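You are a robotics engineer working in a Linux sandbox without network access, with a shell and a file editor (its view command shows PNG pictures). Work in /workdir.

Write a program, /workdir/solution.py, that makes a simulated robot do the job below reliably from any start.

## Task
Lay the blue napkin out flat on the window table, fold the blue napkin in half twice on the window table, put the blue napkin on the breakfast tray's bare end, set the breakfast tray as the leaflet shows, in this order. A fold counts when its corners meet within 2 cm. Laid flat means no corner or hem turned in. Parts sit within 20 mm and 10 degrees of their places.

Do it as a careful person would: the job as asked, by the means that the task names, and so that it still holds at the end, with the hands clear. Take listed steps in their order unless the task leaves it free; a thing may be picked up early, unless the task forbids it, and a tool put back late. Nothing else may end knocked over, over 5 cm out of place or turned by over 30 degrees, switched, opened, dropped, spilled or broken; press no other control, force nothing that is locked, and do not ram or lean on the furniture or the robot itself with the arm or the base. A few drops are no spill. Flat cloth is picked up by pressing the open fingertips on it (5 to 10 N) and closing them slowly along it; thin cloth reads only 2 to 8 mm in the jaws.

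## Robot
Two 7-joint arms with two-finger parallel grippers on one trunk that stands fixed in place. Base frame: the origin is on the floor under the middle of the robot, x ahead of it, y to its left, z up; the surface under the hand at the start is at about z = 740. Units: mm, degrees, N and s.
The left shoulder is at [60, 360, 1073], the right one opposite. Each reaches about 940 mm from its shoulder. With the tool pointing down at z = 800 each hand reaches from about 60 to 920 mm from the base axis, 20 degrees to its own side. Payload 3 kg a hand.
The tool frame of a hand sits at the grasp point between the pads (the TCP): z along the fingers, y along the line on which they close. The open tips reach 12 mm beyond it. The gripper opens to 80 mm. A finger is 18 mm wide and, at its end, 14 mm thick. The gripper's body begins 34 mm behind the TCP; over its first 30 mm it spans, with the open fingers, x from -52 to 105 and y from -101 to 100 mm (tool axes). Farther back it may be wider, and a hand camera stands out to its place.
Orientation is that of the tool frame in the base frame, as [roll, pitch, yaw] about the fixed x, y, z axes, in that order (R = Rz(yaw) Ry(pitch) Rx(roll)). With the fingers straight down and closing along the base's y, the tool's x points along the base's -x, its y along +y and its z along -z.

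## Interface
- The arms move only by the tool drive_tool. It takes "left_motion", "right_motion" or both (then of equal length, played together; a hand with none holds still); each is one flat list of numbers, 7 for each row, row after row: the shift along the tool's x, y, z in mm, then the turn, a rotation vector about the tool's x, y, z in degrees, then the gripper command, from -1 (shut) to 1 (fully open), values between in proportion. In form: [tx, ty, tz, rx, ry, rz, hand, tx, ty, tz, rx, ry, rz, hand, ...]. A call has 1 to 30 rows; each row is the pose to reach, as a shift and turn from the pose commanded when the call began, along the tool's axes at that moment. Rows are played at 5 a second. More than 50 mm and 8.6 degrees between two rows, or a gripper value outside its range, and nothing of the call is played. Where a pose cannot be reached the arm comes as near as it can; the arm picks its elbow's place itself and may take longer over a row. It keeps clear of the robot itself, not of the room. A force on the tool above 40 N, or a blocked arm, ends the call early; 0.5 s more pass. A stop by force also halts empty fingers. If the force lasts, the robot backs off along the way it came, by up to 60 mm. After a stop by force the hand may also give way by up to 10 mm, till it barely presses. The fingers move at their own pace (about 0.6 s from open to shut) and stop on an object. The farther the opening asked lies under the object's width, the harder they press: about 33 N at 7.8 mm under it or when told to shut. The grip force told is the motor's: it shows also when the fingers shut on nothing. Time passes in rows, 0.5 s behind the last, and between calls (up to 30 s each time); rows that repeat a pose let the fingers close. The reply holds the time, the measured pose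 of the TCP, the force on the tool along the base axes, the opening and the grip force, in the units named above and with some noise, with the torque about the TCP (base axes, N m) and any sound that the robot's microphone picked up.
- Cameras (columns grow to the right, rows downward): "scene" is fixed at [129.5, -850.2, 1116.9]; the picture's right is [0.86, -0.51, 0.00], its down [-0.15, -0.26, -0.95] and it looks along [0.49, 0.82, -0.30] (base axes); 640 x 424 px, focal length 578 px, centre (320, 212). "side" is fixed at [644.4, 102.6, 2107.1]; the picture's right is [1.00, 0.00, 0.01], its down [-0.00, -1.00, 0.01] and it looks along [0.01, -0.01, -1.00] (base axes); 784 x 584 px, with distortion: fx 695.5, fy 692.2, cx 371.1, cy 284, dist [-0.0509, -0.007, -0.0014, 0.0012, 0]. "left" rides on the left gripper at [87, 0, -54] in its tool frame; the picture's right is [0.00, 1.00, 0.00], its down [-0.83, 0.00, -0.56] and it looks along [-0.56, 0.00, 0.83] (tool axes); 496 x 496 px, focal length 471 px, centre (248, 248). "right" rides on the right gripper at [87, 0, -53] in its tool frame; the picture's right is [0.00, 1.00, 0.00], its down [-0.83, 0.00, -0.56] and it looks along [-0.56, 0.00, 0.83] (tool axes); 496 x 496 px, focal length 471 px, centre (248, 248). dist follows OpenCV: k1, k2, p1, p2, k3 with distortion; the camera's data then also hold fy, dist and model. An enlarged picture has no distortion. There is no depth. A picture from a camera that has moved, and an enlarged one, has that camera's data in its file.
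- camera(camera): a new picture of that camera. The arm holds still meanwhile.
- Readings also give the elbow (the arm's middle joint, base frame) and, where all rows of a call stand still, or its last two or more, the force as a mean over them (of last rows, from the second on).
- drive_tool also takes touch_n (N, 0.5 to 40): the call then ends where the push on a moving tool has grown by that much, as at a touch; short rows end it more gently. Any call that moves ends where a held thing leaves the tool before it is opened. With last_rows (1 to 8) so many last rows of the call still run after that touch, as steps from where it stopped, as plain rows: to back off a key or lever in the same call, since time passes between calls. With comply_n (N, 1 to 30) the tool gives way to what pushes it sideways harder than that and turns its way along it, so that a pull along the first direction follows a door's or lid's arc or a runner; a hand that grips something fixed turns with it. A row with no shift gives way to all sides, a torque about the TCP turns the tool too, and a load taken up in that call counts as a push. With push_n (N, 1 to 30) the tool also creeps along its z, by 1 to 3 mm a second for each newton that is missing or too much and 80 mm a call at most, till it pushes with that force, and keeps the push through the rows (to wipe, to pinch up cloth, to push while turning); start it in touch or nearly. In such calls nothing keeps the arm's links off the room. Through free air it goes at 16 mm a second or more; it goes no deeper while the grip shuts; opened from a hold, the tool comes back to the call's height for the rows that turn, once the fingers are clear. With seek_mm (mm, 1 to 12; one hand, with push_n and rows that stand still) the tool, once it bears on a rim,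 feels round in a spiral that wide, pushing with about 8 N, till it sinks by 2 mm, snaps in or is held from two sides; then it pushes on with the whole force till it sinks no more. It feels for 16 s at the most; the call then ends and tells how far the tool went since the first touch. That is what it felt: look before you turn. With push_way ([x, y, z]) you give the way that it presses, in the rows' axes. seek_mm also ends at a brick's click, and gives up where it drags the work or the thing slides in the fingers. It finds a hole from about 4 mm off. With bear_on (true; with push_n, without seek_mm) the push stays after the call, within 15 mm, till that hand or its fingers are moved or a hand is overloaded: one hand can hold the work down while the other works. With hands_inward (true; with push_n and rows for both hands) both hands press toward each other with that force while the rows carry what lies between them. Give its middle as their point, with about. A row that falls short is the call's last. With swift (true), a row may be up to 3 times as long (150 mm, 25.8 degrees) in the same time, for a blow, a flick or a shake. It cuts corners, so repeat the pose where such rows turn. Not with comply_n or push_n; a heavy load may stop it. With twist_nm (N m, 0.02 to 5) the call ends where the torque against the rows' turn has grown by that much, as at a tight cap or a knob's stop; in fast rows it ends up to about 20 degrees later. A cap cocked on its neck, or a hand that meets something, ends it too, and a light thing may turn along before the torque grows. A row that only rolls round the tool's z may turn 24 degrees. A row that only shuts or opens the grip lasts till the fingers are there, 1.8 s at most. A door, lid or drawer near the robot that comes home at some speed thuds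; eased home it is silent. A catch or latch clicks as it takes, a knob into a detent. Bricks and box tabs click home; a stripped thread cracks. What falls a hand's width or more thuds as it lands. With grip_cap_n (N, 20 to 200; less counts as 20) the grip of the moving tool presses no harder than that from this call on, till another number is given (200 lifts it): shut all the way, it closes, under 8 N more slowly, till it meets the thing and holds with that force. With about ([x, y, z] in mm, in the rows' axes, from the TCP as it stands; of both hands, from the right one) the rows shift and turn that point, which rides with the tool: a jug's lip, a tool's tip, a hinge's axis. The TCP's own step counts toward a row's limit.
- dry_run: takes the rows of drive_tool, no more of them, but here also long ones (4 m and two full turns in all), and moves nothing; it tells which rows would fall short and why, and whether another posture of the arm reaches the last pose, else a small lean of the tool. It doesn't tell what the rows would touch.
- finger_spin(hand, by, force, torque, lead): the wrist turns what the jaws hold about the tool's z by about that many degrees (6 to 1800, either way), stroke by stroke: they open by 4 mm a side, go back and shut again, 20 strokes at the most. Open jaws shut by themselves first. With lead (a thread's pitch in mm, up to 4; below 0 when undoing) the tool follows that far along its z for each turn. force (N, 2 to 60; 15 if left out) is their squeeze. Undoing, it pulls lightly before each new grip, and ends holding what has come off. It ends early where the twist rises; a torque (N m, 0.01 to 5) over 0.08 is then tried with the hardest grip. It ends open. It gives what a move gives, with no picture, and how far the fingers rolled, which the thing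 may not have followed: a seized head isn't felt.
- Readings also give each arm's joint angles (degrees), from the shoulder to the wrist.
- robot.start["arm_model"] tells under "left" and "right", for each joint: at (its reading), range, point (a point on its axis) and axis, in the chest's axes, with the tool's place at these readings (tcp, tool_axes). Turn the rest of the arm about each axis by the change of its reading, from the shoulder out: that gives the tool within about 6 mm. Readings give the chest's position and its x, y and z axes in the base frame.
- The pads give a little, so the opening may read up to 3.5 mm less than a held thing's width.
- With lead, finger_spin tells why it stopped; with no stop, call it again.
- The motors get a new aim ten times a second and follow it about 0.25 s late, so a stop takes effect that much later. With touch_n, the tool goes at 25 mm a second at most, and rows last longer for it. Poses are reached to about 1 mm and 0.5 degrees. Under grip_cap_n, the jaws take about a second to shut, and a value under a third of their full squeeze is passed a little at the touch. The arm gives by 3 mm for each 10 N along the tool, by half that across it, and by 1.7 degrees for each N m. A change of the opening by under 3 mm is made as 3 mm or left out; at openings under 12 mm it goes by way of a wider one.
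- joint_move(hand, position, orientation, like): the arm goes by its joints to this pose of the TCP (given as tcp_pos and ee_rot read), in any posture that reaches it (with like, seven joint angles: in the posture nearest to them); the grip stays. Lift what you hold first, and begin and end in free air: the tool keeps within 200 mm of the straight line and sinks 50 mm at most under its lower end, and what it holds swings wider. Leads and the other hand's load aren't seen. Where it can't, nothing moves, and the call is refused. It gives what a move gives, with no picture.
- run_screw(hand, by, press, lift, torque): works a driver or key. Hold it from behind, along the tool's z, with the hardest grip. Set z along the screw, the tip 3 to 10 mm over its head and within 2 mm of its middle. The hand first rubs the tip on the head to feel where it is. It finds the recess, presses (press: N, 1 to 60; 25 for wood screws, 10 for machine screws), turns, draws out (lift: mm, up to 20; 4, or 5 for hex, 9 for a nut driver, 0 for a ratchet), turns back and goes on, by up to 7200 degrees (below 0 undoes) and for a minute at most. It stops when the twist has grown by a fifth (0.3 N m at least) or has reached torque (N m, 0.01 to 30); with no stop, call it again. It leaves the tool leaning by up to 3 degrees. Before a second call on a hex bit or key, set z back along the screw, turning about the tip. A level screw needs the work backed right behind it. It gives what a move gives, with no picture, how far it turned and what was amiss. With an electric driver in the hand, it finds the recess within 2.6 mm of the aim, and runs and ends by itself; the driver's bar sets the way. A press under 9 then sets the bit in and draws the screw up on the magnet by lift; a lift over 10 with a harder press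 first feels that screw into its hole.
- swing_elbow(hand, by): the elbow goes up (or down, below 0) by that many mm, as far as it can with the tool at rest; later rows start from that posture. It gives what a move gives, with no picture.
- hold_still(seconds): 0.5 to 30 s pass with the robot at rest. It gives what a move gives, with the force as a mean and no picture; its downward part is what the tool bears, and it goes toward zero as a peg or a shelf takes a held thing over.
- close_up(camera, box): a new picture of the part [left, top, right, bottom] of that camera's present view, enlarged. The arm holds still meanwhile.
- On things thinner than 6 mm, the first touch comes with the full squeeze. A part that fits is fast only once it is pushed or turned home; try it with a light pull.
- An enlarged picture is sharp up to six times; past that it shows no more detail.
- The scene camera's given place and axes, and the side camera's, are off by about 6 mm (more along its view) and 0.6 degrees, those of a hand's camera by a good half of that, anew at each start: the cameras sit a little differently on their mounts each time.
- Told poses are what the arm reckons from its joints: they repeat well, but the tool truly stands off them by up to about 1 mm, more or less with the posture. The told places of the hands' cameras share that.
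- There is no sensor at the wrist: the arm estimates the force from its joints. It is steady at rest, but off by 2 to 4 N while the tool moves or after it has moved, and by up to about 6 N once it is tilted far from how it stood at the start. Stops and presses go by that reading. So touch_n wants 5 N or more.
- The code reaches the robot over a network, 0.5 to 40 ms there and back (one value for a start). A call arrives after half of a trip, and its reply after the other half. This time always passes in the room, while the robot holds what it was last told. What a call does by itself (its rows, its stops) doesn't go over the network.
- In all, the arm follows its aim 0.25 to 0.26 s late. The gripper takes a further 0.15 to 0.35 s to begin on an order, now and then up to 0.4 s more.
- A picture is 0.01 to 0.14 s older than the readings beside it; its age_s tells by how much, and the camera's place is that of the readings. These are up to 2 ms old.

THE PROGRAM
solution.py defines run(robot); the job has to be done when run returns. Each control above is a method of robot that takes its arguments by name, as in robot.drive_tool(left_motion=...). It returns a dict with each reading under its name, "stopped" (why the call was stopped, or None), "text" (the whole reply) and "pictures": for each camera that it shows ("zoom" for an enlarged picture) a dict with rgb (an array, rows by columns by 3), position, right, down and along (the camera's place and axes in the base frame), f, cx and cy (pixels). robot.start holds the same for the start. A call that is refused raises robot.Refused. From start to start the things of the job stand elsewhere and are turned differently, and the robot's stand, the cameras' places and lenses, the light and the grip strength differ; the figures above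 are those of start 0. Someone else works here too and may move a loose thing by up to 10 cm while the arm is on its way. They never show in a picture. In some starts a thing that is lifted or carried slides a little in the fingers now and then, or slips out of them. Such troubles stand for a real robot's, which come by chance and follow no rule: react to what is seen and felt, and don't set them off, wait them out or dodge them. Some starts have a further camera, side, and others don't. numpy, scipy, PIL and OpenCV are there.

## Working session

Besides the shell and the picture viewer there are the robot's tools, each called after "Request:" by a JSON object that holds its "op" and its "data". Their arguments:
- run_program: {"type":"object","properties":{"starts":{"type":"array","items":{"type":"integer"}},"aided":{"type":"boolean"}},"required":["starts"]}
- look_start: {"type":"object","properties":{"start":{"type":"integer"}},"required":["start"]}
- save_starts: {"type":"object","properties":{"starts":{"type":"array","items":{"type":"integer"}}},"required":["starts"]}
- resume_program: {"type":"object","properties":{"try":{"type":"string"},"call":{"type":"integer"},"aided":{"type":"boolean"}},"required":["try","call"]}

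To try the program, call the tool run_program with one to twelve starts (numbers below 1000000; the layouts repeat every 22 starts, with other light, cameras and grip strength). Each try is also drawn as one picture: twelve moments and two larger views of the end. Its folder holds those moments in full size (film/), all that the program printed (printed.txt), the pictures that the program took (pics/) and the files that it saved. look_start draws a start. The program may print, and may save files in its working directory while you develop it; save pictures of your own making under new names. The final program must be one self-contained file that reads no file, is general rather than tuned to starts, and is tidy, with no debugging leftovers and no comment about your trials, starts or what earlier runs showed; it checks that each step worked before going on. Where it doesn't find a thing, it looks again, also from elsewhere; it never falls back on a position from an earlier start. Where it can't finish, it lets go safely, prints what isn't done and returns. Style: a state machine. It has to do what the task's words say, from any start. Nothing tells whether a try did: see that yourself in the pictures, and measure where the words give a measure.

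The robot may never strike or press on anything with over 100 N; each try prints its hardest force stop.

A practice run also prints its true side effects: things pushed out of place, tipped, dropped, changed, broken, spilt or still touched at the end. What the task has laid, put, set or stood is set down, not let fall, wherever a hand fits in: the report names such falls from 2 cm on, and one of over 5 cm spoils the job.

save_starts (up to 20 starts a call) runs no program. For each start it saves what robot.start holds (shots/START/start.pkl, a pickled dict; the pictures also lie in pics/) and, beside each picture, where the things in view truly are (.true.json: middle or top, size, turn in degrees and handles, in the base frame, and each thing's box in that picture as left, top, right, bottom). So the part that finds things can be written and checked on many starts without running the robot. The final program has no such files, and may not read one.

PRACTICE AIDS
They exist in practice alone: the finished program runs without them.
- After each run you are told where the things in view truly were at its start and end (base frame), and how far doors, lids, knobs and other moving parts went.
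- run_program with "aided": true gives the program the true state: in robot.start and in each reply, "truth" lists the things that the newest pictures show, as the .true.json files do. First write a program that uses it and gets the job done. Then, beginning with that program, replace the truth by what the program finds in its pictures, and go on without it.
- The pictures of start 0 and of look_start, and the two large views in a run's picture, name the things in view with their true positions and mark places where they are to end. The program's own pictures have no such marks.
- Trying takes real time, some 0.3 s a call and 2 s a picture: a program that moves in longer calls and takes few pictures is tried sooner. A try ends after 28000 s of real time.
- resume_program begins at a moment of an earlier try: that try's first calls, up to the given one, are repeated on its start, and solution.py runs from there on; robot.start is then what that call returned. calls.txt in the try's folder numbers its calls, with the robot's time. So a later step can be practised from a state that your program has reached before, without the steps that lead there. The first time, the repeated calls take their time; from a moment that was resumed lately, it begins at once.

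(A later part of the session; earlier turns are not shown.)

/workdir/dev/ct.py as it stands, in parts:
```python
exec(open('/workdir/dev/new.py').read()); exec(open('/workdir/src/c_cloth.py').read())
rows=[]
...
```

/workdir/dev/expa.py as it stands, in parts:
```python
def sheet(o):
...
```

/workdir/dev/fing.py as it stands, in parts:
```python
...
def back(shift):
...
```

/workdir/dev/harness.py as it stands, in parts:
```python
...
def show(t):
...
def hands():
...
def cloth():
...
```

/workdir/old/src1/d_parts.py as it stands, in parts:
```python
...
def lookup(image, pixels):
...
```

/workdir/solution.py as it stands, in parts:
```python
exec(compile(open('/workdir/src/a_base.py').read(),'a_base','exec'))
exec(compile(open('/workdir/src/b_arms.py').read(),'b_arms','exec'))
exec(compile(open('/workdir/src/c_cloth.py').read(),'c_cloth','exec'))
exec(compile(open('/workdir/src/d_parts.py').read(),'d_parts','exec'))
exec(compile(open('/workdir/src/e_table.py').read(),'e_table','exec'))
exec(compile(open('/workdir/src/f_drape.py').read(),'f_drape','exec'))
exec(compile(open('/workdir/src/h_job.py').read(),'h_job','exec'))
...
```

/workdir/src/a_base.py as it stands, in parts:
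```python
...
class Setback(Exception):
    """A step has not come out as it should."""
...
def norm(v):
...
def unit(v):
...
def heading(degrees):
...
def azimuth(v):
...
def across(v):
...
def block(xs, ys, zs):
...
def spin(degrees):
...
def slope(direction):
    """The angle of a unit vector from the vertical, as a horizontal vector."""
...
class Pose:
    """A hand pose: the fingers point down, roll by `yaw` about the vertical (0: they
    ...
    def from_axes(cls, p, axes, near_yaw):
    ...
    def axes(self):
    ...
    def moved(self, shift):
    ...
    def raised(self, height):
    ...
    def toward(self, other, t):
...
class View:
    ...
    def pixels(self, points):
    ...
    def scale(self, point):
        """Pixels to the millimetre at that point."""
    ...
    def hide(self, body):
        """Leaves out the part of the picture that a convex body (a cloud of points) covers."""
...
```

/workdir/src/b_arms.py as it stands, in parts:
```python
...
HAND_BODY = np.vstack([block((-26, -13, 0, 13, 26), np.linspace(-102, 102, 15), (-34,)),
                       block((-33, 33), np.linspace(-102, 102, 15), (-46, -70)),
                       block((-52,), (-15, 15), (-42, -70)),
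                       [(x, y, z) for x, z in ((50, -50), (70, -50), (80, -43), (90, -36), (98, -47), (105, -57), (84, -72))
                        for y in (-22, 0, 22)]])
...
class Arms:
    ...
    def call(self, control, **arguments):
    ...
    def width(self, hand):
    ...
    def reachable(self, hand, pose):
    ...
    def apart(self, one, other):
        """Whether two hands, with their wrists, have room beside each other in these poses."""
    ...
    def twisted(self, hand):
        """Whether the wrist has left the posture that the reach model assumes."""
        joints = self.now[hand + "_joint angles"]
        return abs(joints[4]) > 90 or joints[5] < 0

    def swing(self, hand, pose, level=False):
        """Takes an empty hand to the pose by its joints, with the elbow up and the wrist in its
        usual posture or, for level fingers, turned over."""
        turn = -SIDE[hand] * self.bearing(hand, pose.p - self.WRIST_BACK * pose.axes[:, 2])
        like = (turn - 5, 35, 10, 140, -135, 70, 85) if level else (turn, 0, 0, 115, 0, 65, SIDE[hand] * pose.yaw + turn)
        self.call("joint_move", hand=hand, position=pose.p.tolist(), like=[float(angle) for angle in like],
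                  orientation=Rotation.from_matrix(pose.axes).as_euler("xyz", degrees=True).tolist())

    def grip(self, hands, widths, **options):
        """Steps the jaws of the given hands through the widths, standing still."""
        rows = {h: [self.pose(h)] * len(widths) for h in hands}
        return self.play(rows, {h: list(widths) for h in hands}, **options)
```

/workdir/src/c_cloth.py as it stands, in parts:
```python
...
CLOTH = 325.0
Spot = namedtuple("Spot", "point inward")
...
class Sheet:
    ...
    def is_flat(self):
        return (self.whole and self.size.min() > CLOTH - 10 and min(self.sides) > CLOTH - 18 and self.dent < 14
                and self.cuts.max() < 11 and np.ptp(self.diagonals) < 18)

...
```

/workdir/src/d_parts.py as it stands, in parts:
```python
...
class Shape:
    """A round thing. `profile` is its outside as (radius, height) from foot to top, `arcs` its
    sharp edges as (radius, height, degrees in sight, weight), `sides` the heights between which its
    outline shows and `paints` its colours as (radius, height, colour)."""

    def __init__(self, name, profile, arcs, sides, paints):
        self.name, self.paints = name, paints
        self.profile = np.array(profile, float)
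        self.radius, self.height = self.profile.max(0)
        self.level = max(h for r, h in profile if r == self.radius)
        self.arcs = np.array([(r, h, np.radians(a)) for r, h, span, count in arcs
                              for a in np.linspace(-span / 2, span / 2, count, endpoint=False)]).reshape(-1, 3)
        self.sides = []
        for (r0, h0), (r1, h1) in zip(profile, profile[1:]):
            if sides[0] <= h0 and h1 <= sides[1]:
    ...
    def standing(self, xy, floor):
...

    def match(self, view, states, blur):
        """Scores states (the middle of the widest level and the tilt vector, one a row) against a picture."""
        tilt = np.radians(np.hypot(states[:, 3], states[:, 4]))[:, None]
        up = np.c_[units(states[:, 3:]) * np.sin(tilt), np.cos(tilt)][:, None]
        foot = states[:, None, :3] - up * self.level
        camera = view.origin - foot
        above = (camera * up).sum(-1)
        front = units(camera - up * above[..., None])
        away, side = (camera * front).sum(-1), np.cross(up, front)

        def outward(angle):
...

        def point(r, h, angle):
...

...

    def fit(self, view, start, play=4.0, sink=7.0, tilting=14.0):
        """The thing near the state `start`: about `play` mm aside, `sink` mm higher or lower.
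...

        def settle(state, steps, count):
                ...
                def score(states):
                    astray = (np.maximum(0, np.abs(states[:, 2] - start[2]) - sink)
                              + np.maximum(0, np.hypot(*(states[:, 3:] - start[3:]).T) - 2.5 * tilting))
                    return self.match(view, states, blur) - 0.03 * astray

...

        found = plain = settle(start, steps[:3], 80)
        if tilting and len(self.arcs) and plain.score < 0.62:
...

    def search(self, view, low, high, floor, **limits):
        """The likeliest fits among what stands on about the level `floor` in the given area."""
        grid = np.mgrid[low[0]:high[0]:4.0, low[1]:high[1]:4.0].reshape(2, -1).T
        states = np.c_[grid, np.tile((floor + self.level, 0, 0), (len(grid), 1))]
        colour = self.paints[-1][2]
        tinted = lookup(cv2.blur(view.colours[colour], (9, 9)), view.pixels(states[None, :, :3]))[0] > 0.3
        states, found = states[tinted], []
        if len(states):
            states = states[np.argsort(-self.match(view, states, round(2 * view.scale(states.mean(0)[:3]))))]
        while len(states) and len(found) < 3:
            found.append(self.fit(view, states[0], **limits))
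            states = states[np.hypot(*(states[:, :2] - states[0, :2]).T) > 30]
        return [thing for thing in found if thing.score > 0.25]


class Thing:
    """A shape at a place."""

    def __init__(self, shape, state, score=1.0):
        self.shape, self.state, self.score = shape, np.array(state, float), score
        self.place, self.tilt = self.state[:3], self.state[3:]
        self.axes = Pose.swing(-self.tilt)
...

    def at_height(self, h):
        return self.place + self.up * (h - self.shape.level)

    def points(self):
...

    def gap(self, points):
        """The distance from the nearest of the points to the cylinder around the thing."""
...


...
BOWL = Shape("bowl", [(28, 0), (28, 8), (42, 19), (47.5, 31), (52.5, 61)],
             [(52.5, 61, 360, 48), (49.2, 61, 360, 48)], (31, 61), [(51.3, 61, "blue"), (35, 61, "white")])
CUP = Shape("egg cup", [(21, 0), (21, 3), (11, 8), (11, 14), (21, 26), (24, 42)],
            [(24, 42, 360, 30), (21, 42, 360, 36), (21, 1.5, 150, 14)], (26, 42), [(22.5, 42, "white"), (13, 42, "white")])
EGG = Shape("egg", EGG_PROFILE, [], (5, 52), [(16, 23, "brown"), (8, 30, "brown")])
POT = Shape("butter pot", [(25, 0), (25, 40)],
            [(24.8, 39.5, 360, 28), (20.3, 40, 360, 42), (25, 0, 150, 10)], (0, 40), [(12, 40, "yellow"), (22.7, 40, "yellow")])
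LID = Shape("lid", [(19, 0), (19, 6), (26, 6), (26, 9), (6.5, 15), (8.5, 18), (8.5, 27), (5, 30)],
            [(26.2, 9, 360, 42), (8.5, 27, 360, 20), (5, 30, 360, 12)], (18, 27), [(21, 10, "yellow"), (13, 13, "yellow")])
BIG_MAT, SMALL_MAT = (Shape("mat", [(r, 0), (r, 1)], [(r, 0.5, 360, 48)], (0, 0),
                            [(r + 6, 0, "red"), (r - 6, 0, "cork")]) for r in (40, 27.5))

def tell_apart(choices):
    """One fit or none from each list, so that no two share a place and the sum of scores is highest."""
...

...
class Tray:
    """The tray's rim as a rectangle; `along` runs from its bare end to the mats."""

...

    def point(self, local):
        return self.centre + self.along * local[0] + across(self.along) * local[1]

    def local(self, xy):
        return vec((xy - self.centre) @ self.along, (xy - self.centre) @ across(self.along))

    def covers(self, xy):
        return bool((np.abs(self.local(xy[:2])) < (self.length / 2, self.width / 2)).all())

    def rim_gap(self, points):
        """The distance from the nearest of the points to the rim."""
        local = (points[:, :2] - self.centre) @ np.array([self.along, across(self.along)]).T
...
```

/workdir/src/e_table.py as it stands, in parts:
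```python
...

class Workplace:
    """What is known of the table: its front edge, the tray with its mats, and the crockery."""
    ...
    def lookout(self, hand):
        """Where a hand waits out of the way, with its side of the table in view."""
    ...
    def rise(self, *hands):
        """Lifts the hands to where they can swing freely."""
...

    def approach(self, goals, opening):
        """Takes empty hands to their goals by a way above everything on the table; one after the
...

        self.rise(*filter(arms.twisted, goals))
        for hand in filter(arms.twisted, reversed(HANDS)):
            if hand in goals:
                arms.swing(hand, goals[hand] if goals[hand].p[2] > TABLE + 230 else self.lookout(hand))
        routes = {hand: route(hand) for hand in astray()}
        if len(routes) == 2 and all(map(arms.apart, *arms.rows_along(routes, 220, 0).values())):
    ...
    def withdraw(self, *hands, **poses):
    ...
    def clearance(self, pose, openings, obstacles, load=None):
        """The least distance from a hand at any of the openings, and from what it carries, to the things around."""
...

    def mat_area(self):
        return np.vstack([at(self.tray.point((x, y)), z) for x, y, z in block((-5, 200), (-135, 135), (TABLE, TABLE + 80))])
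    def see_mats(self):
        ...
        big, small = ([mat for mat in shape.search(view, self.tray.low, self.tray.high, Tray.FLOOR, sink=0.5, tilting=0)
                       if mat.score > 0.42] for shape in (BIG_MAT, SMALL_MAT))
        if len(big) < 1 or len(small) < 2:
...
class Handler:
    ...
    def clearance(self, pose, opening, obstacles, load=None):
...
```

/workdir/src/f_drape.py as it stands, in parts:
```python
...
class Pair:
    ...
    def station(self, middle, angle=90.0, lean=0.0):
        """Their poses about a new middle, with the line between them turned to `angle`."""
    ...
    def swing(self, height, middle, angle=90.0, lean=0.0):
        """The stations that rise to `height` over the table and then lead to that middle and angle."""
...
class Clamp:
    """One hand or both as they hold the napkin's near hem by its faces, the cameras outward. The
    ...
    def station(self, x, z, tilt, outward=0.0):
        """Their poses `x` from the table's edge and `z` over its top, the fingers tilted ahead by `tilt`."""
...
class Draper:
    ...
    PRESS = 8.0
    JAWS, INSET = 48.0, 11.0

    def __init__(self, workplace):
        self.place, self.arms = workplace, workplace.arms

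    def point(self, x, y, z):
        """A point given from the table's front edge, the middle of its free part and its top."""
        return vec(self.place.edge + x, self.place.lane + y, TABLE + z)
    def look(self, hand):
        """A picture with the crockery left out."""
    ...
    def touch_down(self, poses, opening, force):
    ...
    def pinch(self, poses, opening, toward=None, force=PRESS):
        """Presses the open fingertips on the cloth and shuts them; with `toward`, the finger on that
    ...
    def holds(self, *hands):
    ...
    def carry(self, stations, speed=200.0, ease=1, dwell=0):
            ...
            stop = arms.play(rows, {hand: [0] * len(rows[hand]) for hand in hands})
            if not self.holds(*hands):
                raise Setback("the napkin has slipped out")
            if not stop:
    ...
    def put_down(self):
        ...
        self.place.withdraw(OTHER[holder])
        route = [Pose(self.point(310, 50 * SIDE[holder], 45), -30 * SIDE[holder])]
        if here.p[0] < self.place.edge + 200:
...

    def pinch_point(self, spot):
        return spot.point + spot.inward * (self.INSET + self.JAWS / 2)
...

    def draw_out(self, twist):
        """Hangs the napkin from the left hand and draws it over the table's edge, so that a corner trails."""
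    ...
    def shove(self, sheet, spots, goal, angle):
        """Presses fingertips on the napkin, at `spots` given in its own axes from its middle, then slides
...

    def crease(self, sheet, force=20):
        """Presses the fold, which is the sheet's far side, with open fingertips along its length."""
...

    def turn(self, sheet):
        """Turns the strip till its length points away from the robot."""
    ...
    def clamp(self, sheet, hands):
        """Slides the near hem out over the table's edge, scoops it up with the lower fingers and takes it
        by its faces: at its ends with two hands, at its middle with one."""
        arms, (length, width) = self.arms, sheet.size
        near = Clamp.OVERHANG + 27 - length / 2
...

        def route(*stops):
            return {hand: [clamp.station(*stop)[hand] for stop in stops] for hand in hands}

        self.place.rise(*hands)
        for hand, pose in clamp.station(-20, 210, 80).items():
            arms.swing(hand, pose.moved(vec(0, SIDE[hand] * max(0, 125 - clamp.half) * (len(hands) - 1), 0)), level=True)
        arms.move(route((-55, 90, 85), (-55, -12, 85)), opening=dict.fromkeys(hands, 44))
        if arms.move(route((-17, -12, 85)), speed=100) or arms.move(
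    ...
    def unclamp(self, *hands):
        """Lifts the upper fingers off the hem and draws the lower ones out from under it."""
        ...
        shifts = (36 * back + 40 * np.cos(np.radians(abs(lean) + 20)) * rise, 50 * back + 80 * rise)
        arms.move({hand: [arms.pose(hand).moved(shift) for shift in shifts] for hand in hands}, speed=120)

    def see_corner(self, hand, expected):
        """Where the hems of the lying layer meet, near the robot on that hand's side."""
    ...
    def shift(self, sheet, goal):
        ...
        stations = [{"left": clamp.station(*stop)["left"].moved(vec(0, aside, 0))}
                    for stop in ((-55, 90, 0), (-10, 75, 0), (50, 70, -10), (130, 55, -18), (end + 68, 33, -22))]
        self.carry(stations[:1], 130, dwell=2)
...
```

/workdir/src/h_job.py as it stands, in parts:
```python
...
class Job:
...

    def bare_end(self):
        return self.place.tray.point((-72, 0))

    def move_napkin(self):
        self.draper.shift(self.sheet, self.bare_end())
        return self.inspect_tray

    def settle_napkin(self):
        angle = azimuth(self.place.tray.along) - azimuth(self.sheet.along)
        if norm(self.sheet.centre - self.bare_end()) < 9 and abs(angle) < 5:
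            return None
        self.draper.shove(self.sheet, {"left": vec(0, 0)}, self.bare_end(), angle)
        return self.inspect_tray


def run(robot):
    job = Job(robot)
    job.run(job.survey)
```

View /workdir/view/a.png

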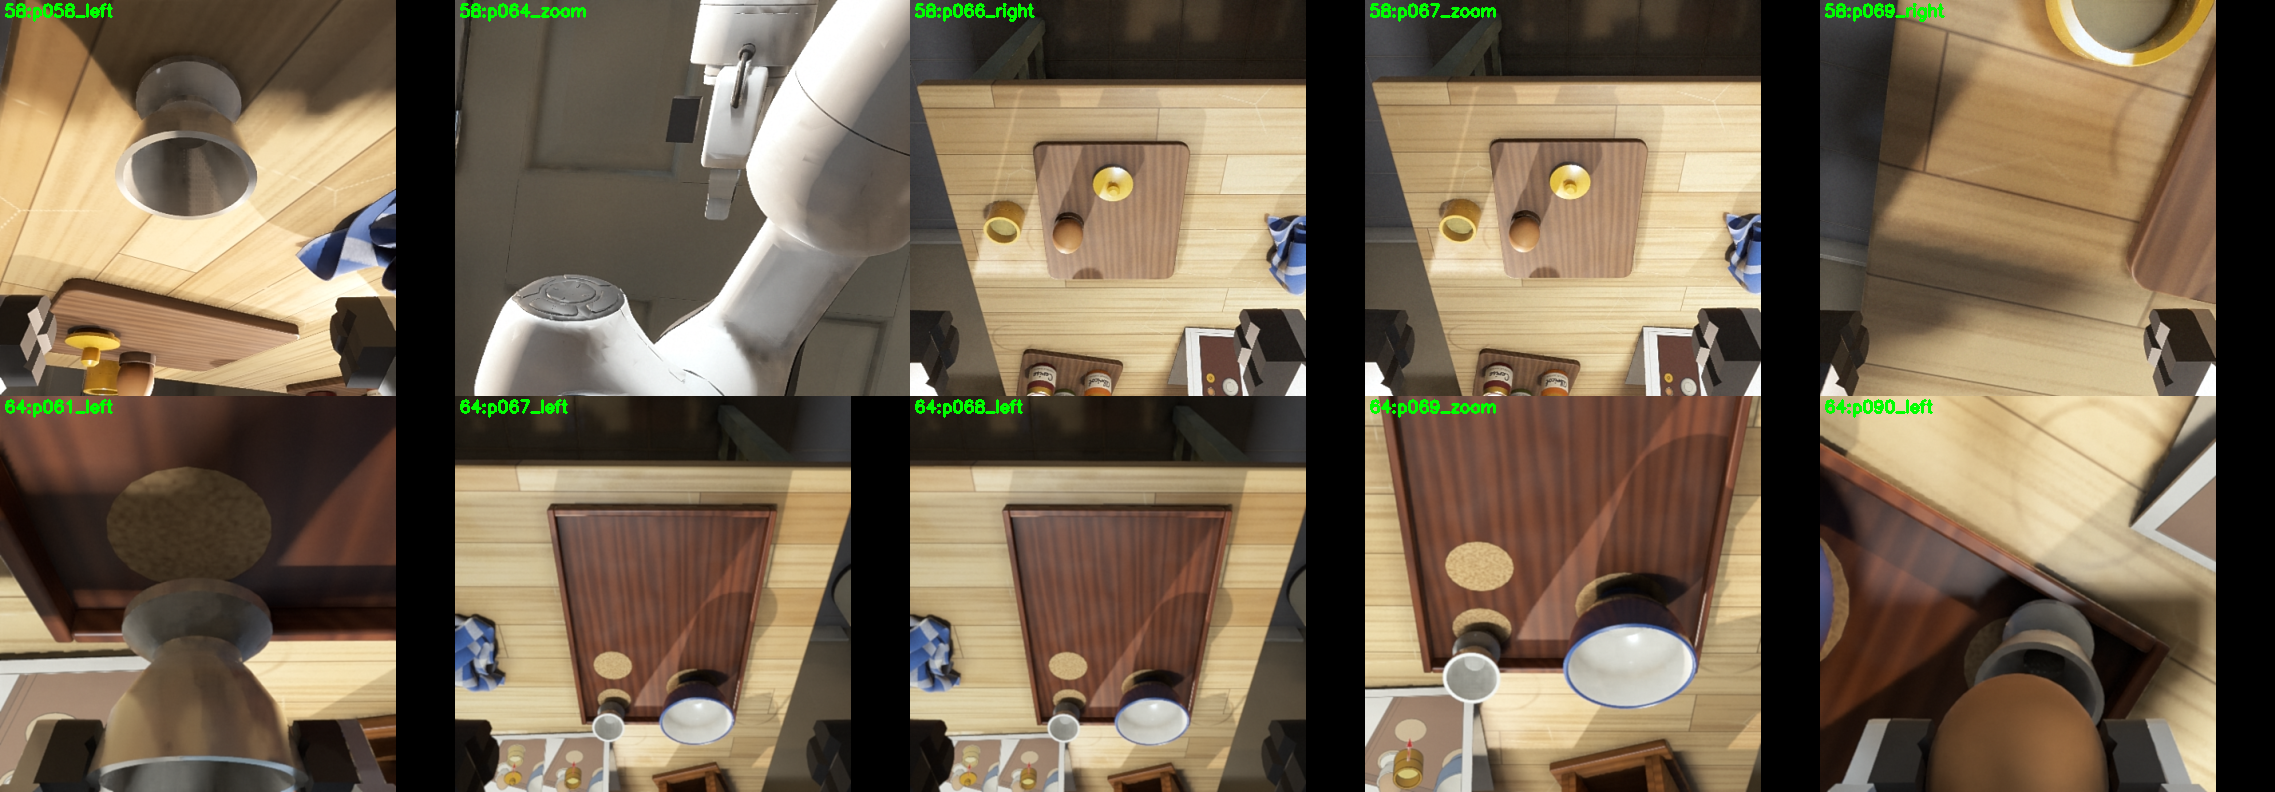

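```bash
cd /workdir && cp -r src old/src045 && python - <<'EOF'
import re
def sub(f,a,b,n=1):
    s=open(f).read(); assert s.count(a)>=1,(f,a); open(f,'w').write(s.replace(a,b,n))
def between(f,a,b,new):
    s=open(f).read(); i=s.index(a); j=s.index(b,i) if b else len(s); open(f,'w').write(s[:i]+new+s[j:])

# ---- arms
sub('src/b_arms.py','''        """Whether the wrist has left the posture that the reach model assumes."""
        joints = self.now[hand + "_joint angles"]
        return abs(joints[4]) > 90 or joints[5] < 0''','''        """Whether the arm has left the posture that the reach model assumes."""
        joints = self.now[hand + "_joint angles"]
        return abs(joints[2]) > 60 or abs(joints[4]) > 90 or joints[5] < 0''')
sub('src/b_arms.py','''        self.call("joint_move", hand=hand, position=pose.p.tolist(), like=[float(angle) for angle in like],
                  orientation=Rotation.from_matrix(pose.axes).as_euler("xyz", degrees=True).tolist())''','''        try:
            self.call("joint_move", hand=hand, position=pose.p.tolist(), like=[float(angle) for angle in like],
                      orientation=Rotation.from_matrix(pose.axes).as_euler("xyz", degrees=True).tolist())
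        except self.robot.Refused as refusal:
            log('  REFUSED', hand, refusal, hands(), I(self.now[hand + "_joint angles"])) #D
            return False
        return True''')
sub('src/b_arms.py','''usual posture or, for level fingers, turned over."""''','''usual posture or, for level fingers, turned over. Tells whether there was a way."""''')

# ---- cloth
sub('src/c_cloth.py','''min(self.sides) > CLOTH - 18 and self.dent < 14
                and self.cuts.max() < 11 and np.ptp(self.diagonals) < 18)''','''min(self.sides) > CLOTH - 20 and self.dent < 14
                and self.cuts.max() < 13 and np.ptp(self.diagonals) < 22)''')

# ---- shapes
f='src/d_parts.py'
sub(f,'''    outline shows and `paints` its colours as (radius, height, colour)."""

    def __init__(self, name, profile, arcs, sides, paints):
        self.name, self.paints = name, paints''','''    outline shows and `paints` its colours as (radius, height, colour)."""

    def __init__(self, name, profile, arcs, sides, paints, topples=False):
        self.name, self.paints, self.topples = name, paints, topples''')
sub(f,'''    def match(self, view, states, blur):''','''    def lying(self, xy, floor, toward):
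        return Thing(self, (xy[0], xy[1], floor + self.radius, *(90 * heading(toward))))

    def match(self, view, states, blur):''')
sub(f,'''        found = plain = settle(start, steps[:3], 80)''','''        if norm(start[3:]) > 60:
            steps[3, 3:] = 8 * unit(across(start[3:]))
            flipped = (*Thing(self, start).at_height(self.height - self.level), *-start[3:])
            return max((settle(np.array(state), steps[:4], 120) for state in (start, flipped)), key=lambda thing: thing.score)
        found = plain = settle(start, steps[:3], 80)''')
sub(f,'''                    astray = (np.maximum(0, np.abs(states[:, 2] - start[2]) - sink)
                              + np.maximum(0, np.hypot(*(states[:, 3:] - start[3:]).T) - 2.5 * tilting))''','''                    astray = (np.maximum(0, np.abs(states[:, 2] - start[2]) - sink)
                              + np.maximum(0, np.abs(np.hypot(*states[:, 3:].T) - norm(start[3:])) - 2.5 * tilting))''')
between(f,'    def search(self, view','class Thing:','''    def search(self, view, low, high, floor, **limits):
        """The likeliest fits among what stands, or else lies, on about the level `floor` in the given area."""
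        grid = np.c_[np.mgrid[low[0]:high[0]:4.0, low[1]:high[1]:4.0].reshape(2, -1).T]
        tint, found = cv2.blur(view.colours[self.paints[-1][2]], (9, 9)), []
        postures = [[self.standing((0, 0), floor)], [self.lying((0, 0), floor, toward) for toward in range(0, 360, 30)]]
        for models in postures[:1 + self.topples]:
            places = np.pad(grid, ((0, 0), (0, 3)))
            places = places[lookup(tint, view.pixels(places[None, :, :3] + models[0].place))[0] > 0.3]
            if len(places) == 0 or any(thing.score > 0.55 for thing in found):
                break
            blur = round(2 * view.scale(places.mean(0)[:3] + models[0].place))
            scores = np.concatenate([self.match(view, places + model.state, blur) for model in models])
            states = np.vstack([places + model.state for model in models])[np.argsort(-scores)]
            for _ in range(3):
                if len(states):
                    found.append(self.fit(view, states[0], **limits))
                    states = states[np.hypot(*(states[:, :2] - states[0, :2]).T) > 30]
        return [thing for thing in found if thing.score > 0.35]


''')
sub(f,"grid = np.c_[np.mgrid[low[0]:high[0]:4.0, low[1]:high[1]:4.0].reshape(2, -1).T]","grid = np.mgrid[low[0]:high[0]:4.0, low[1]:high[1]:4.0].reshape(2, -1).T")
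sub(f,'''(26, 42), [(22.5, 42, "white"), (13, 42, "white")])''','''(26, 42), [(22.5, 42, "white"), (13, 42, "white")], True)''')
sub(f,'''[(16, 23, "brown"), (8, 30, "brown")])''','''[(16, 23, "brown"), (8, 30, "brown")], True)''')
sub(f,'''[(12, 40, "yellow"), (22.7, 40, "yellow")])''','''[(12, 40, "yellow"), (22.7, 40, "yellow")], True)''')
between(f,'BIG_MAT, SMALL_MAT','def tell_apart','''BIG_MAT, *SMALL_MATS = (Shape("mat", [(r, 0), (r, 1)], [(r, 0.5, 360, 48)], (0, 0),
                              [(r + 6, 0, "red"), (r - 6, 0, "cork")]) for r in (40, 28, 26))
LEAFLET = (BOWL, CUP, EGG, POT, LID)
PARTNER = {CUP: EGG, EGG: CUP, POT: LID, LID: POT}
SEAT_HEIGHTS = {EGG: 19.0, LID: 34.0}


''')
sub(f,'''    """The tray's rim as a rectangle; `along` runs from its bare end to the mats."""''','''    """The tray's rim as a rectangle; `along` runs from its bare end to the mats, and places
    on it are given from the middle of the rim at the bare end."""''')
between(f,'    def point(self, local):','    def rim_gap','''    def point(self, local):
        return self.centre + self.along * (local[0] - self.length / 2) + across(self.along) * local[1]

    def local(self, xy):
        return vec((xy - self.centre) @ self.along + self.length / 2, (xy - self.centre) @ across(self.along))

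    def covers(self, xy):
        along, aside = self.local(xy[:2])
        return bool(0 < along < self.length and abs(aside) < self.width / 2)

''')

# ---- workplace
f='src/e_table.py'
sub(f,'''        self.rise(*filter(arms.twisted, goals))
        for hand in filter(arms.twisted, reversed(HANDS)):
            if hand in goals:
                arms.swing(hand, goals[hand] if goals[hand].p[2] > TABLE + 230 else self.lookout(hand))
''','''        self.untwist(*filter(arms.twisted, goals))
''')
sub(f,'''    def approach(self, goals, opening):''','''    def untwist(self, *hands):
        """Brings empty hands to their lookouts with the arms in their usual postures."""
        self.rise(*hands)
        for hand in [hand for hand in sorted(hands, reverse=True) if not self.arms.swing(hand, self.lookout(hand))]:
            self.arms.swing(hand, self.lookout(hand).moved(vec(80, 60 * SIDE[hand], -40)))

    def approach(self, goals, opening):''')
between(f,'    def mat_area(self):',None,'''    def bare_end(self):
        return self.tray.point((113, 0))

    def zones(self, attempt=0):
        """The crockery's side, the middle of the table, the tray and the tray's end with the mats,
        each with the pose to see it from; that is another one at each attempt."""
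        aside = vec(*((0, 0, 0), (70, -45, -40), (35, 60, -20))[attempt % 3])
        near, far, tray = self.edge, self.far - 20, self.tray
        mats = np.array([tray.point(local) for local in itertools.product((190, 375), (-125, 125))])
        return [Zone(hand, pose.moved(aside), np.array(low), np.array(high)) for hand, pose, low, high in (
            ("right", self.lookout("right"), (near, self.middle - 530), (far, self.middle - 110)),
            ("left", Pose((near, self.middle + 10, 1120)), (near, self.middle - 190), (far, tray.low[1] + 20)),
            ("left", self.lookout("left"), tray.low - 30, tray.high + 30),
            ("left", self.lookout("left"), mats.min(0), mats.max(0)))]

    def view(self, zone):
        self.withdraw(*HANDS, **{zone.hand: zone.pose})
        return self.arms.look(zone.hand, block(*zip(zone.low, zone.high), (TABLE, TABLE + 60)))

    def see_mats(self, zone):
        """The leaflet puts the bowl on the big mat, the egg cup on the small mat at the tray's end
        and the butter pot on the other."""
        view = self.view(zone)
        big, *smalls = (shape.search(view, zone.low, zone.high, Tray.FLOOR, sink=0.5, tilting=0) for shape in (BIG_MAT, *SMALL_MATS))
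        smalls = sorted(sum(smalls, []), key=lambda mat: -mat.score)
        smalls = smalls[:1] + [mat for mat in smalls if norm(mat.place - smalls[0].place) > 45][:1]
        log('mats', [(I(m.place), round(m.score, 2)) for m in big[:1] + smalls]) #D
        if not big or len(smalls) < 2:
            raise Setback("the mats are not all in sight")
        inner, outer = sorted((self.tray.local(mat.place[:2]) for mat in smalls), key=lambda local: local[0])
        self.mats = {BOWL: self.tray.local(max(big, key=lambda mat: mat.score).place[:2]), CUP: outer, POT: inner}

    def see_crockery(self, zone):
        """Looks for the parts that should be in a zone and for those that are missing."""
        view, choices = self.view(zone), []
        for shape in [shape for shape in LEAFLET if not self.covered(shape)]:
            known = self.things.get(shape)
            if known is None or ((zone.low < known.place[:2]) & (known.place[:2] < zone.high)).all():
                again = known and shape.fit(view, self.things.pop(shape).state, play=3, sink=5)
                fits = [again] if again and again.score > 0.38 else []
                if not fits or again.score < min(known.score, 0.6) - 0.12:
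                    fits += shape.search(view, zone.low, zone.high, TABLE + 6)
                choices.append(fits)
        found = tell_apart([[fit for fit in fits if self.vacant(fit)] for fits in choices])
        self.things.update(found)
        log('crockery', *[show(t) for t in found.values()]) #D

    def others(self, *shapes):
        return [thing for shape, thing in self.things.items() if shape not in shapes]

    def vacant(self, thing):
        """Whether no other part is known to be where this one seems to be."""
        return all(norm(thing.place - other.place) > 24 for other in self.others(thing.shape, PARTNER.get(thing.shape)))

    def stacked(self, shape):
        """Whether the part and its partner are one on the other."""
        pair = [self.things.get(part) for part in (shape, PARTNER.get(shape))]
        return all(pair) and norm((pair[0].place - pair[1].place)[:2]) < 18

    def covered(self, shape):
        return shape not in SEAT_HEIGHTS and self.stacked(shape)

    def goal(self, shape):
        """The part as the leaflet wants it."""
        if shape in SEAT_HEIGHTS:
            return shape.standing(self.things[PARTNER[shape]].place, Tray.FLOOR + SEAT_HEIGHTS[shape])
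        return shape.standing(self.tray.point(self.mats[shape]), Tray.FLOOR)

    def is_set(self, shape):
        if shape not in self.things or not self.mats or (shape in SEAT_HEIGHTS and not self.is_set(PARTNER[shape])):
            return False
        thing = self.things[shape]
        error = thing.place - self.goal(shape).place
        return norm(error[:2]) < (9 if shape in SEAT_HEIGHTS else 12) and abs(error[2]) < 7 and norm(thing.tilt) < 8

    def rests(self, thing):
        """Free places in the middle of the table, where both hands reach. A part that lies on its side
        may be put there lying, with its top toward the left shoulder."""
        middle = np.clip(self.middle, -60, 70)
        spots = [spot for spot in (vec(self.edge + x, middle + y) for y in (0, 70, -50) for x in (135, 75, 205))
                 if spot[1] < self.tray.low[1] - 75 and all(norm(spot - other.place[:2]) > 115 for other in self.others(thing.shape))]
        goals = [thing.shape.standing(spot, TABLE) for spot in spots[:2]]
        if thing.is_lying():
            for spot in spots[:1]:
                turn = self.arms.bearing("left", spot) + 180 - azimuth(thing.tilt)
                goals.append(thing.shape.lying(spot, TABLE, azimuth(thing.tilt) + 30 * round(turn / 30)))
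        return goals


# ---------------------------------------------------------------- handling the crockery

Grip = namedtuple("Grip", "height radius wall opening width force")
GRIPS = {
    BOWL: Grip(height=52, radius=49.4, wall=9, opening=36, width=3.5, force=200),
    CUP: Grip(height=40, radius=0, wall=0, opening=68, width=48, force=200),
    EGG: Grip(height=31, radius=0, wall=0, opening=62, width=42, force=20),
    POT: Grip(height=35, radius=0, wall=0, opening=70, width=50, force=200),
    LID: Grip(height=29, radius=0, wall=0, opening=38, width=17, force=200),
}


class Hold:
    """A thing and the pose of the hand that has it."""

    def __init__(self, pose, thing):
        self.pose, self.thing = pose, thing

    def thing_at(self, pose):
        turn = pose.axes @ self.pose.axes.T
        return Thing(self.thing.shape, (*(pose.p + turn @ (self.thing.place - self.pose.p)), *slope(turn @ self.thing.up)))

    def pose_for(self, goal, yaw_change):
        """The pose that makes the thing stand like `goal`."""
        turn = goal.axes @ spin(yaw_change) @ self.thing.axes.T
        return Pose.from_axes(goal.place + turn @ (self.pose.p - self.thing.place), turn @ self.pose.axes,
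                              self.pose.yaw + yaw_change)


class Handler:
    """Picks up, carries and sets down crockery with one hand."""

    HOVER = 55.0
    WORST = 35.0

    def __init__(self, hand, workplace):
        self.hand, self.place, self.arms = hand, workplace, workplace.arms
        self.hold = None
        self.failures = []

    def move(self, *route, **options):
        return self.arms.move({self.hand: route}, **options)

    def awkwardness(self, pose, thing):
        """Infinite for a pose out of reach or without room; large where the hand comes near to something."""
        arms, hand, opening = self.arms, self.hand, GRIPS[thing.shape].opening
        if not (arms.reachable(hand, pose) and arms.reachable(hand, pose.raised(self.HOVER))):
            return np.inf
        obstacles = [other for other in self.place.others(thing.shape) if norm((other.place - thing.place)[:2]) > 18]
        tips = pose.carry(block((-9, 9), (-opening / 2 - 14, opening / 2 + 14), (12,)))
        room = min(self.place.clearance(pose, [opening], obstacles), thing.gap(pose.carry(HAND_BODY)) + 8,
                   tips[:, 2].min() - thing.points()[:, 2].min() + 8)
        roll = abs(pose.yaw - arms.bearing(hand, pose.p) + 20 * SIDE[hand])
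        return max(0, 14 - room) ** 2 / 14 + 0.1 * norm(pose.lean) + 0.01 * roll if room > 1 else np.inf

    def grasps(self, thing):
        grip, bearing = GRIPS[thing.shape], self.arms.bearing(self.hand, thing.place)
        step, most = (180, 90) if thing.is_lying() else (15, 28 + norm(thing.tilt))
        yaws = azimuth(thing.tilt) + np.arange(-540, 541, step)
        slants = np.arange(6.5, most, 6.5)
        for yaw, slant, side in itertools.product(yaws[np.abs(yaws - bearing + 45 * SIDE[self.hand]) < 150],
                                                  (0, *slants, *-slants), (-1, 1) if grip.radius else (0,)):
            radial = heading(yaw + 90) * side
            local = Pose(at(radial * grip.radius, grip.height - thing.shape.level), yaw, heading(yaw) * slant - radial * grip.wall)
            pose = Pose.from_axes(thing.place + thing.axes @ local.p, thing.axes @ local.axes, yaw)
            if norm(pose.lean) < 60:
                yield pose

    def setting(self, hold, goal, yaw_changes=range(-210, 211, 30)):
        """The cost of the best pose in which to set the held thing down like `goal`, and that pose."""
        poses = [(hold.pose_for(goal, change), change) for change in yaw_changes]
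        return min(((self.awkwardness(pose, goal) + 0.01 * abs(change), pose) for pose, change in poses), key=lambda choice: choice[0])

    def plan(self, thing, goals, limit=WORST, near=None):
        """The first of the goals that the thing can be taken to, with the grasp that serves best for
        both ends of the way; or None."""
        def cost(pose):
            doubt = sum(norm(pose.axes - failed.axes) < 0.5 and norm(pose.p - failed.p) < 30 for failed in self.failures)
            return self.awkwardness(pose, thing) + 5 * doubt + (2.5 * norm(pose.axes - near.axes) if near else 0)

        choices = sorted(((cost(pose), pose) for pose in self.grasps(thing)), key=lambda choice: choice[0])
        for goal in goals:
            best, least = None, limit
            for first, pose in choices:
                if first < least:
                    total = first + self.setting(Hold(pose, thing), goal)[0]
                    if total < least:
                        best, least = pose, total
            if best:
                log('plan', self.hand, I([*best.p, best.yaw, *best.lean]), round(least, 1), 'to', I(goal.state)) #D
                return goal, best
        return None

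    def see(self, view, thing, **limits):
        """The thing in a close picture, at its expected place or moved."""
        shape = thing.shape
        fits = [shape.fit(view, thing.state, play=5, **limits)]
        if fits[0].score < 0.55:
            floor = np.clip(thing.points()[:, 2].min(), TABLE + 6, None)
            fits += shape.search(view, thing.place[:2] - 110, thing.place[:2] + 110, floor, **limits)
        best = max(filter(self.place.vacant, fits), key=lambda fit: fit.score, default=None)
        log('see', show(best)) #D
        if best is None or best.score < 0.38:
            del self.place.things[shape]
            raise Setback(f"the {shape.name} is not where it was")
        self.place.things[shape] = best
        return best

    @staticmethod
    def way_up(pose):
        """The steepest direction in which the fingers can leave without moving sideways."""
        return unit(vec(0, 0, 1) - pose.axes[2, 1] * pose.axes[:, 1])

    def aim(self, thing, goals, plan):
        """Hovers over the grasp and looks, till what it sees agrees with the plan."""
        for _ in range(4):
            aimed = plan[1]
            self.place.approach({self.hand: aimed.moved(self.way_up(aimed) * self.HOVER)}, 80)
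            thing = self.see(self.arms.look(self.hand), thing, sink=10)
            plan = self.plan(thing, goals(thing), self.WORST + 5, aimed)
            if plan is None:
                raise Setback(f"there is no room to grasp the {thing.shape.name}")
            if norm(aimed.p - plan[1].p) < 14 and norm(aimed.axes - plan[1].axes) < 0.35:
                return thing, *plan
        raise Setback(f"the {thing.shape.name} is not seen the same way twice")

    def pick(self, thing, grasp):
        arms, hand, shape, grip = self.arms, self.hand, thing.shape, GRIPS[thing.shape]
        self.failures.append(grasp)
        self.move(grasp.moved(self.way_up(grasp) * 42), opening={hand: grip.opening}, dwell=1, grip_cap_n=grip.force)
        self.move(grasp, ease=0, touch_n=9)
        if norm(arms.pose(hand).p - grasp.p) > 5:
            self.move(arms.pose(hand).moved(self.way_up(grasp) * self.HOVER))
            raise Setback(f"the fingers met something at the {shape.name}")
        arms.grip([hand], [grip.width + 6, 0, 0])
        log('grasped', shape.name, arms.width(hand), show(thing)) #D
        del self.place.things[shape]
        lateral = arms.pose(hand).axes[:, 1]
        shift = 0 if grip.radius else lateral * ((arms.pose(hand).p - thing.at_height(grip.height)) @ lateral)
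        self.hold = Hold(arms.pose(hand), Thing(shape, (*(thing.place + shift), *thing.tilt)))
        self.check("was missed")
        self.failures.pop()

    def check(self, mishap="has slipped out"):
        shape = self.hold.thing.shape
        if not max(0.6, GRIPS[shape].width - 7) < self.arms.width(self.hand) < GRIPS[shape].width + 5:
            self.let_go()
            raise Setback(f"the {shape.name} {mishap}")

    def let_go(self):
        arms, grip, self.hold = self.arms, GRIPS[self.hold.thing.shape], None
        wide = max(grip.width, arms.width(self.hand))
        arms.grip([self.hand], [wide + 4, wide + 4, max(grip.opening, wide + 8)])
        here = arms.pose(self.hand)
        self.move(here.moved(self.way_up(here) * self.HOVER), speed=120, grip_cap_n=200)

    def steer(self, *route, **options):
        """Moves the held thing and makes sure that it has come along."""
        stop = self.move(*route, **options)
        if stop and "left the tool" in stop:
            self.let_go()
            raise Setback("the part has slipped out")
        self.check()
        if norm(self.arms.pose(self.hand).p - route[-1].p) > 8:
            raise Setback(f"the hand has not got through: {stop}")

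    def carry(self, end, rise):
        """Brings the thing to `rise` mm over where it is to be set down, as low as the things between allow."""
        hold, start = self.hold, self.arms.pose(self.hand)
        for level in TABLE + np.arange(36, 150, 10):
            lifted, over = (pose.raised(max(least, level - hold.thing_at(pose).points()[:, 2].min()))
                            for pose, least in ((start, 16), (end, rise)))
            way = [lifted.toward(over, t) for t in np.linspace(0.08, 0.92, 20)]
            if min(self.place.clearance(pose, [self.arms.width(self.hand)], self.place.others(), hold.thing_at(pose)) for pose in way) > 10:
                break
        log('carry level', level) #D
        self.steer(lifted, over, speed=130, ease=2)

    def put(self, goal):
        """Sets the held thing down by touch; a seat is looked at first, and again if the thing stops high."""
        arms, hand, shape = self.arms, self.hand, goal.shape
        seated = shape in SEAT_HEIGHTS and self.place.tray.covers(goal.place)
        cost, end = self.setting(self.hold, goal)
        self.carry(end, 46 if seated else 20)
        for attempt in range(3 if seated else 1):
            if seated:
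                self.steer(end.raised(46), speed=100)
                view = arms.look(hand)
                view.hide(self.hold.thing_at(arms.pose(hand)).points())
                support = self.place.things[PARTNER[shape]]
                self.see(view, support.shape.standing(support.place, Tray.FLOOR), sink=1.5, tilting=0)
                if not self.place.is_set(support.shape):
                    raise Setback(f"the {support.shape.name} has left its mat")
                end = end.moved(self.place.goal(shape).place - self.hold.thing_at(end).place)
            self.steer(*([end.raised(26)] if seated else []), end.raised(12), speed=80)
            self.move(end.raised(-2.5), speed=10, ease=0, touch_n=6)
            log('down', shape.name, round(arms.pose(hand).p[2] - end.p[2], 1)) #D
            if arms.pose(hand).p[2] - end.p[2] < (3.5 if shape is LID else 9):
                break
        self.place.things[shape] = Thing(shape, (*self.hold.thing_at(end).place, *goal.tilt))
        self.let_go()
        log('put', show(self.place.things[shape])) #D

    def put_aside(self):
        """Frees the hand of whatever it still holds."""
        if self.hold:
            self.check()
            rests = self.place.rests(self.hold.thing)
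            self.put(min(rests, key=lambda goal: self.setting(self.hold, goal)[0]))

    def transfer(self, shape, goals, limit=WORST):
        """Takes the part to the first that it can of `goals(thing)`; tells whether there was any."""
        thing = self.place.things[shape]
        plan = self.plan(thing, goals(thing), limit)
        if plan:
            self.place.withdraw(OTHER[self.hand])
            thing, goal, grasp = self.aim(thing, goals, plan)
            self.pick(thing, grasp)
            self.put(goal)
        return bool(plan)
''')
sub(f,'''class Workplace:''','''Zone = namedtuple("Zone", "hand pose low high")


class Workplace:''')
sub('src/d_parts.py','''    def at_height(self, h):''','''    def is_lying(self):
        return norm(self.tilt) > 60

    def at_height(self, h):''')

# ---- draper
f='src/f_drape.py'
sub(f,'''        self.place, self.arms = workplace, workplace.arms

    def point''','''        self.place, self.arms = workplace, workplace.arms
        self.misses = []

    def point''')
between(f,'    def pinch_point(self, spot):','    def draw_out','''    def pinch_point(self, spot, opening=JAWS):
        return spot.point + spot.inward * (self.INSET + opening / 2)

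    def pinch_rim(self, hand, spots, turn=0.0):
        """Pinches the rim at the first of the spots that the hand can get at, in a way that has not
        missed there before; gives that spot, or None after a miss."""
        other = self.arms.pose(OTHER[hand])
        for spot, (way, (opening, skew, force)) in itertools.product(spots, enumerate(self.PINCHES)):
            if any(way == missed_way and norm(spot.point - missed) < 25 for missed_way, missed in self.misses):
                continue
            skewed = Spot(spot.point + spot.inward * abs(skew) / 6, heading(azimuth(spot.inward) + skew))
            for _, pose in self.stances(hand, self.pinch_point(skewed, opening), skewed.inward, opening, turn):
                if self.arms.apart(pose, other):
                    held = self.pinch({hand: pose}, opening, {hand: skewed.inward}, force)
                    self.misses = [] if held else self.misses + [(way, spot.point)]
                    return spot if held else None
        self.misses = []
        raise Setback("no place on the napkin's rim can be pinched")

''')
sub(f,'''    JAWS, INSET = 48.0, 11.0
''','''    JAWS, INSET = 48.0, 11.0
    PINCHES = ((JAWS, 0, PRESS), (34, 0, 10), (44, 30, 10), (44, -30, 10))
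''')
sub(f,'''        route = [Pose(self.point(310, 50 * SIDE[holder], 45), -30 * SIDE[holder])]''','''        route = [Pose(self.point(320, 85 * SIDE[holder], 45), -30 * SIDE[holder])]''')
between(f,'    def crease(self, sheet','    def turn(self','''    def pat(self, hand, point, closings, opening):
        stances = [stance for closing in closings for stance in self.stances(hand, point, closing, opening)]
        if stances:
            self.touch_down({hand: min(stances, key=lambda stance: stance[0])[1]}, opening, 20)
            self.arms.move({hand: [self.arms.pose(hand).raised(50)]})

    def crease(self, sheet, hands):
        """Presses the new fold flat along its length, and the corners that have been brought together."""
        half = sheet.size / 2
        for hand in hands:
            self.place.withdraw(OTHER[hand])
            for inset in (56, 100):
                self.pat(hand, sheet.centre + (half - (8, inset)) * (1, SIDE[hand]) @ sheet.axes, [across(sheet.along)], 74)
            self.pat(hand, sheet.centre + (half - (15, 18)) * (-1, SIDE[hand]) @ sheet.axes, [across(sheet.along), sheet.along], 0)
        log('creased', globals()['hands'](), cloth()) #D

    @staticmethod
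    def grip_spots(sheet):
        """Where to press on the napkin, in its own axes, to slide it over the table's edge or back."""
        near = Clamp.OVERHANG + 27 - sheet.size[0] / 2
        if sheet.size[1] > 250:
            return {hand: vec(near, SIDE[hand] * 110) for hand in HANDS}
        return {"left": vec(85, 57), "right": vec(near, -57)} if sheet.size[0] > 250 else {"left": vec(near, 0)}

    def pull_in(self, sheet):
        """Slides a folded napkin that hangs over the table's edge back onto the table."""
        self.shove(sheet, self.grip_spots(sheet), sheet.centre + (50, 0), -azimuth(sheet.along))

''')
between(f,'''        arms, (length, width) = self.arms, sheet.size''','''        def route(*stops):''','''        arms, clamp = self.arms, Clamp(self.place, hands, sheet.size[1])
        self.shove(sheet, self.grip_spots(sheet), clamp.point(sheet.size[0] / 2 - Clamp.OVERHANG, 0), -azimuth(sheet.along))

''')
between(f,'''        self.place.rise(*hands)
        for hand, pose in clamp''','''        arms.move(route((-55, 90, 85)''','''        self.place.approach({hand: Pose(self.point(40, 190 * SIDE[hand] * (len(hands) - 1), 250), -60 * SIDE[hand]) for hand in hands}, 44)
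        for hand, pose in clamp.station(-20, 210, 80).items():
            entry = pose.moved(vec(0, SIDE[hand] * max(0, 135 - clamp.half) * (len(hands) - 1), 0))
            if not (arms.swing(hand, entry, level=True) or arms.swing(hand, entry.moved(vec(20, 30 * SIDE[hand], 40)), level=True)):
                raise Setback("a hand finds no way to the table's edge")
''')
sub(f,'''        if not self.holds(*hands):
            raise Setback("the jaws have missed the hem")''','''        if not self.holds(*hands) or max(map(arms.width, hands)) > 5.5:
            self.unclamp(*hands)
            raise Setback("the jaws have not got the hem flat")''')
sub(f,'''        arms.move({hand: [arms.pose(hand).moved(shift) for shift in shifts] for hand in hands}, speed=120)
''','''        arms.move({hand: [arms.pose(hand).moved(shift) for shift in shifts] for hand in hands}, speed=120)
        self.place.untwist(*hands)
''')
sub(f,'(end + 68, 33, -22)','(end + 60, 33, -22)')
EOF
sed -n 1,75p src/e_table.py | grep -n "lane\|untwist" 
```

```text
33:    def untwist(self, *hands):
53:        self.untwist(*filter(arms.twisted, goals))
```

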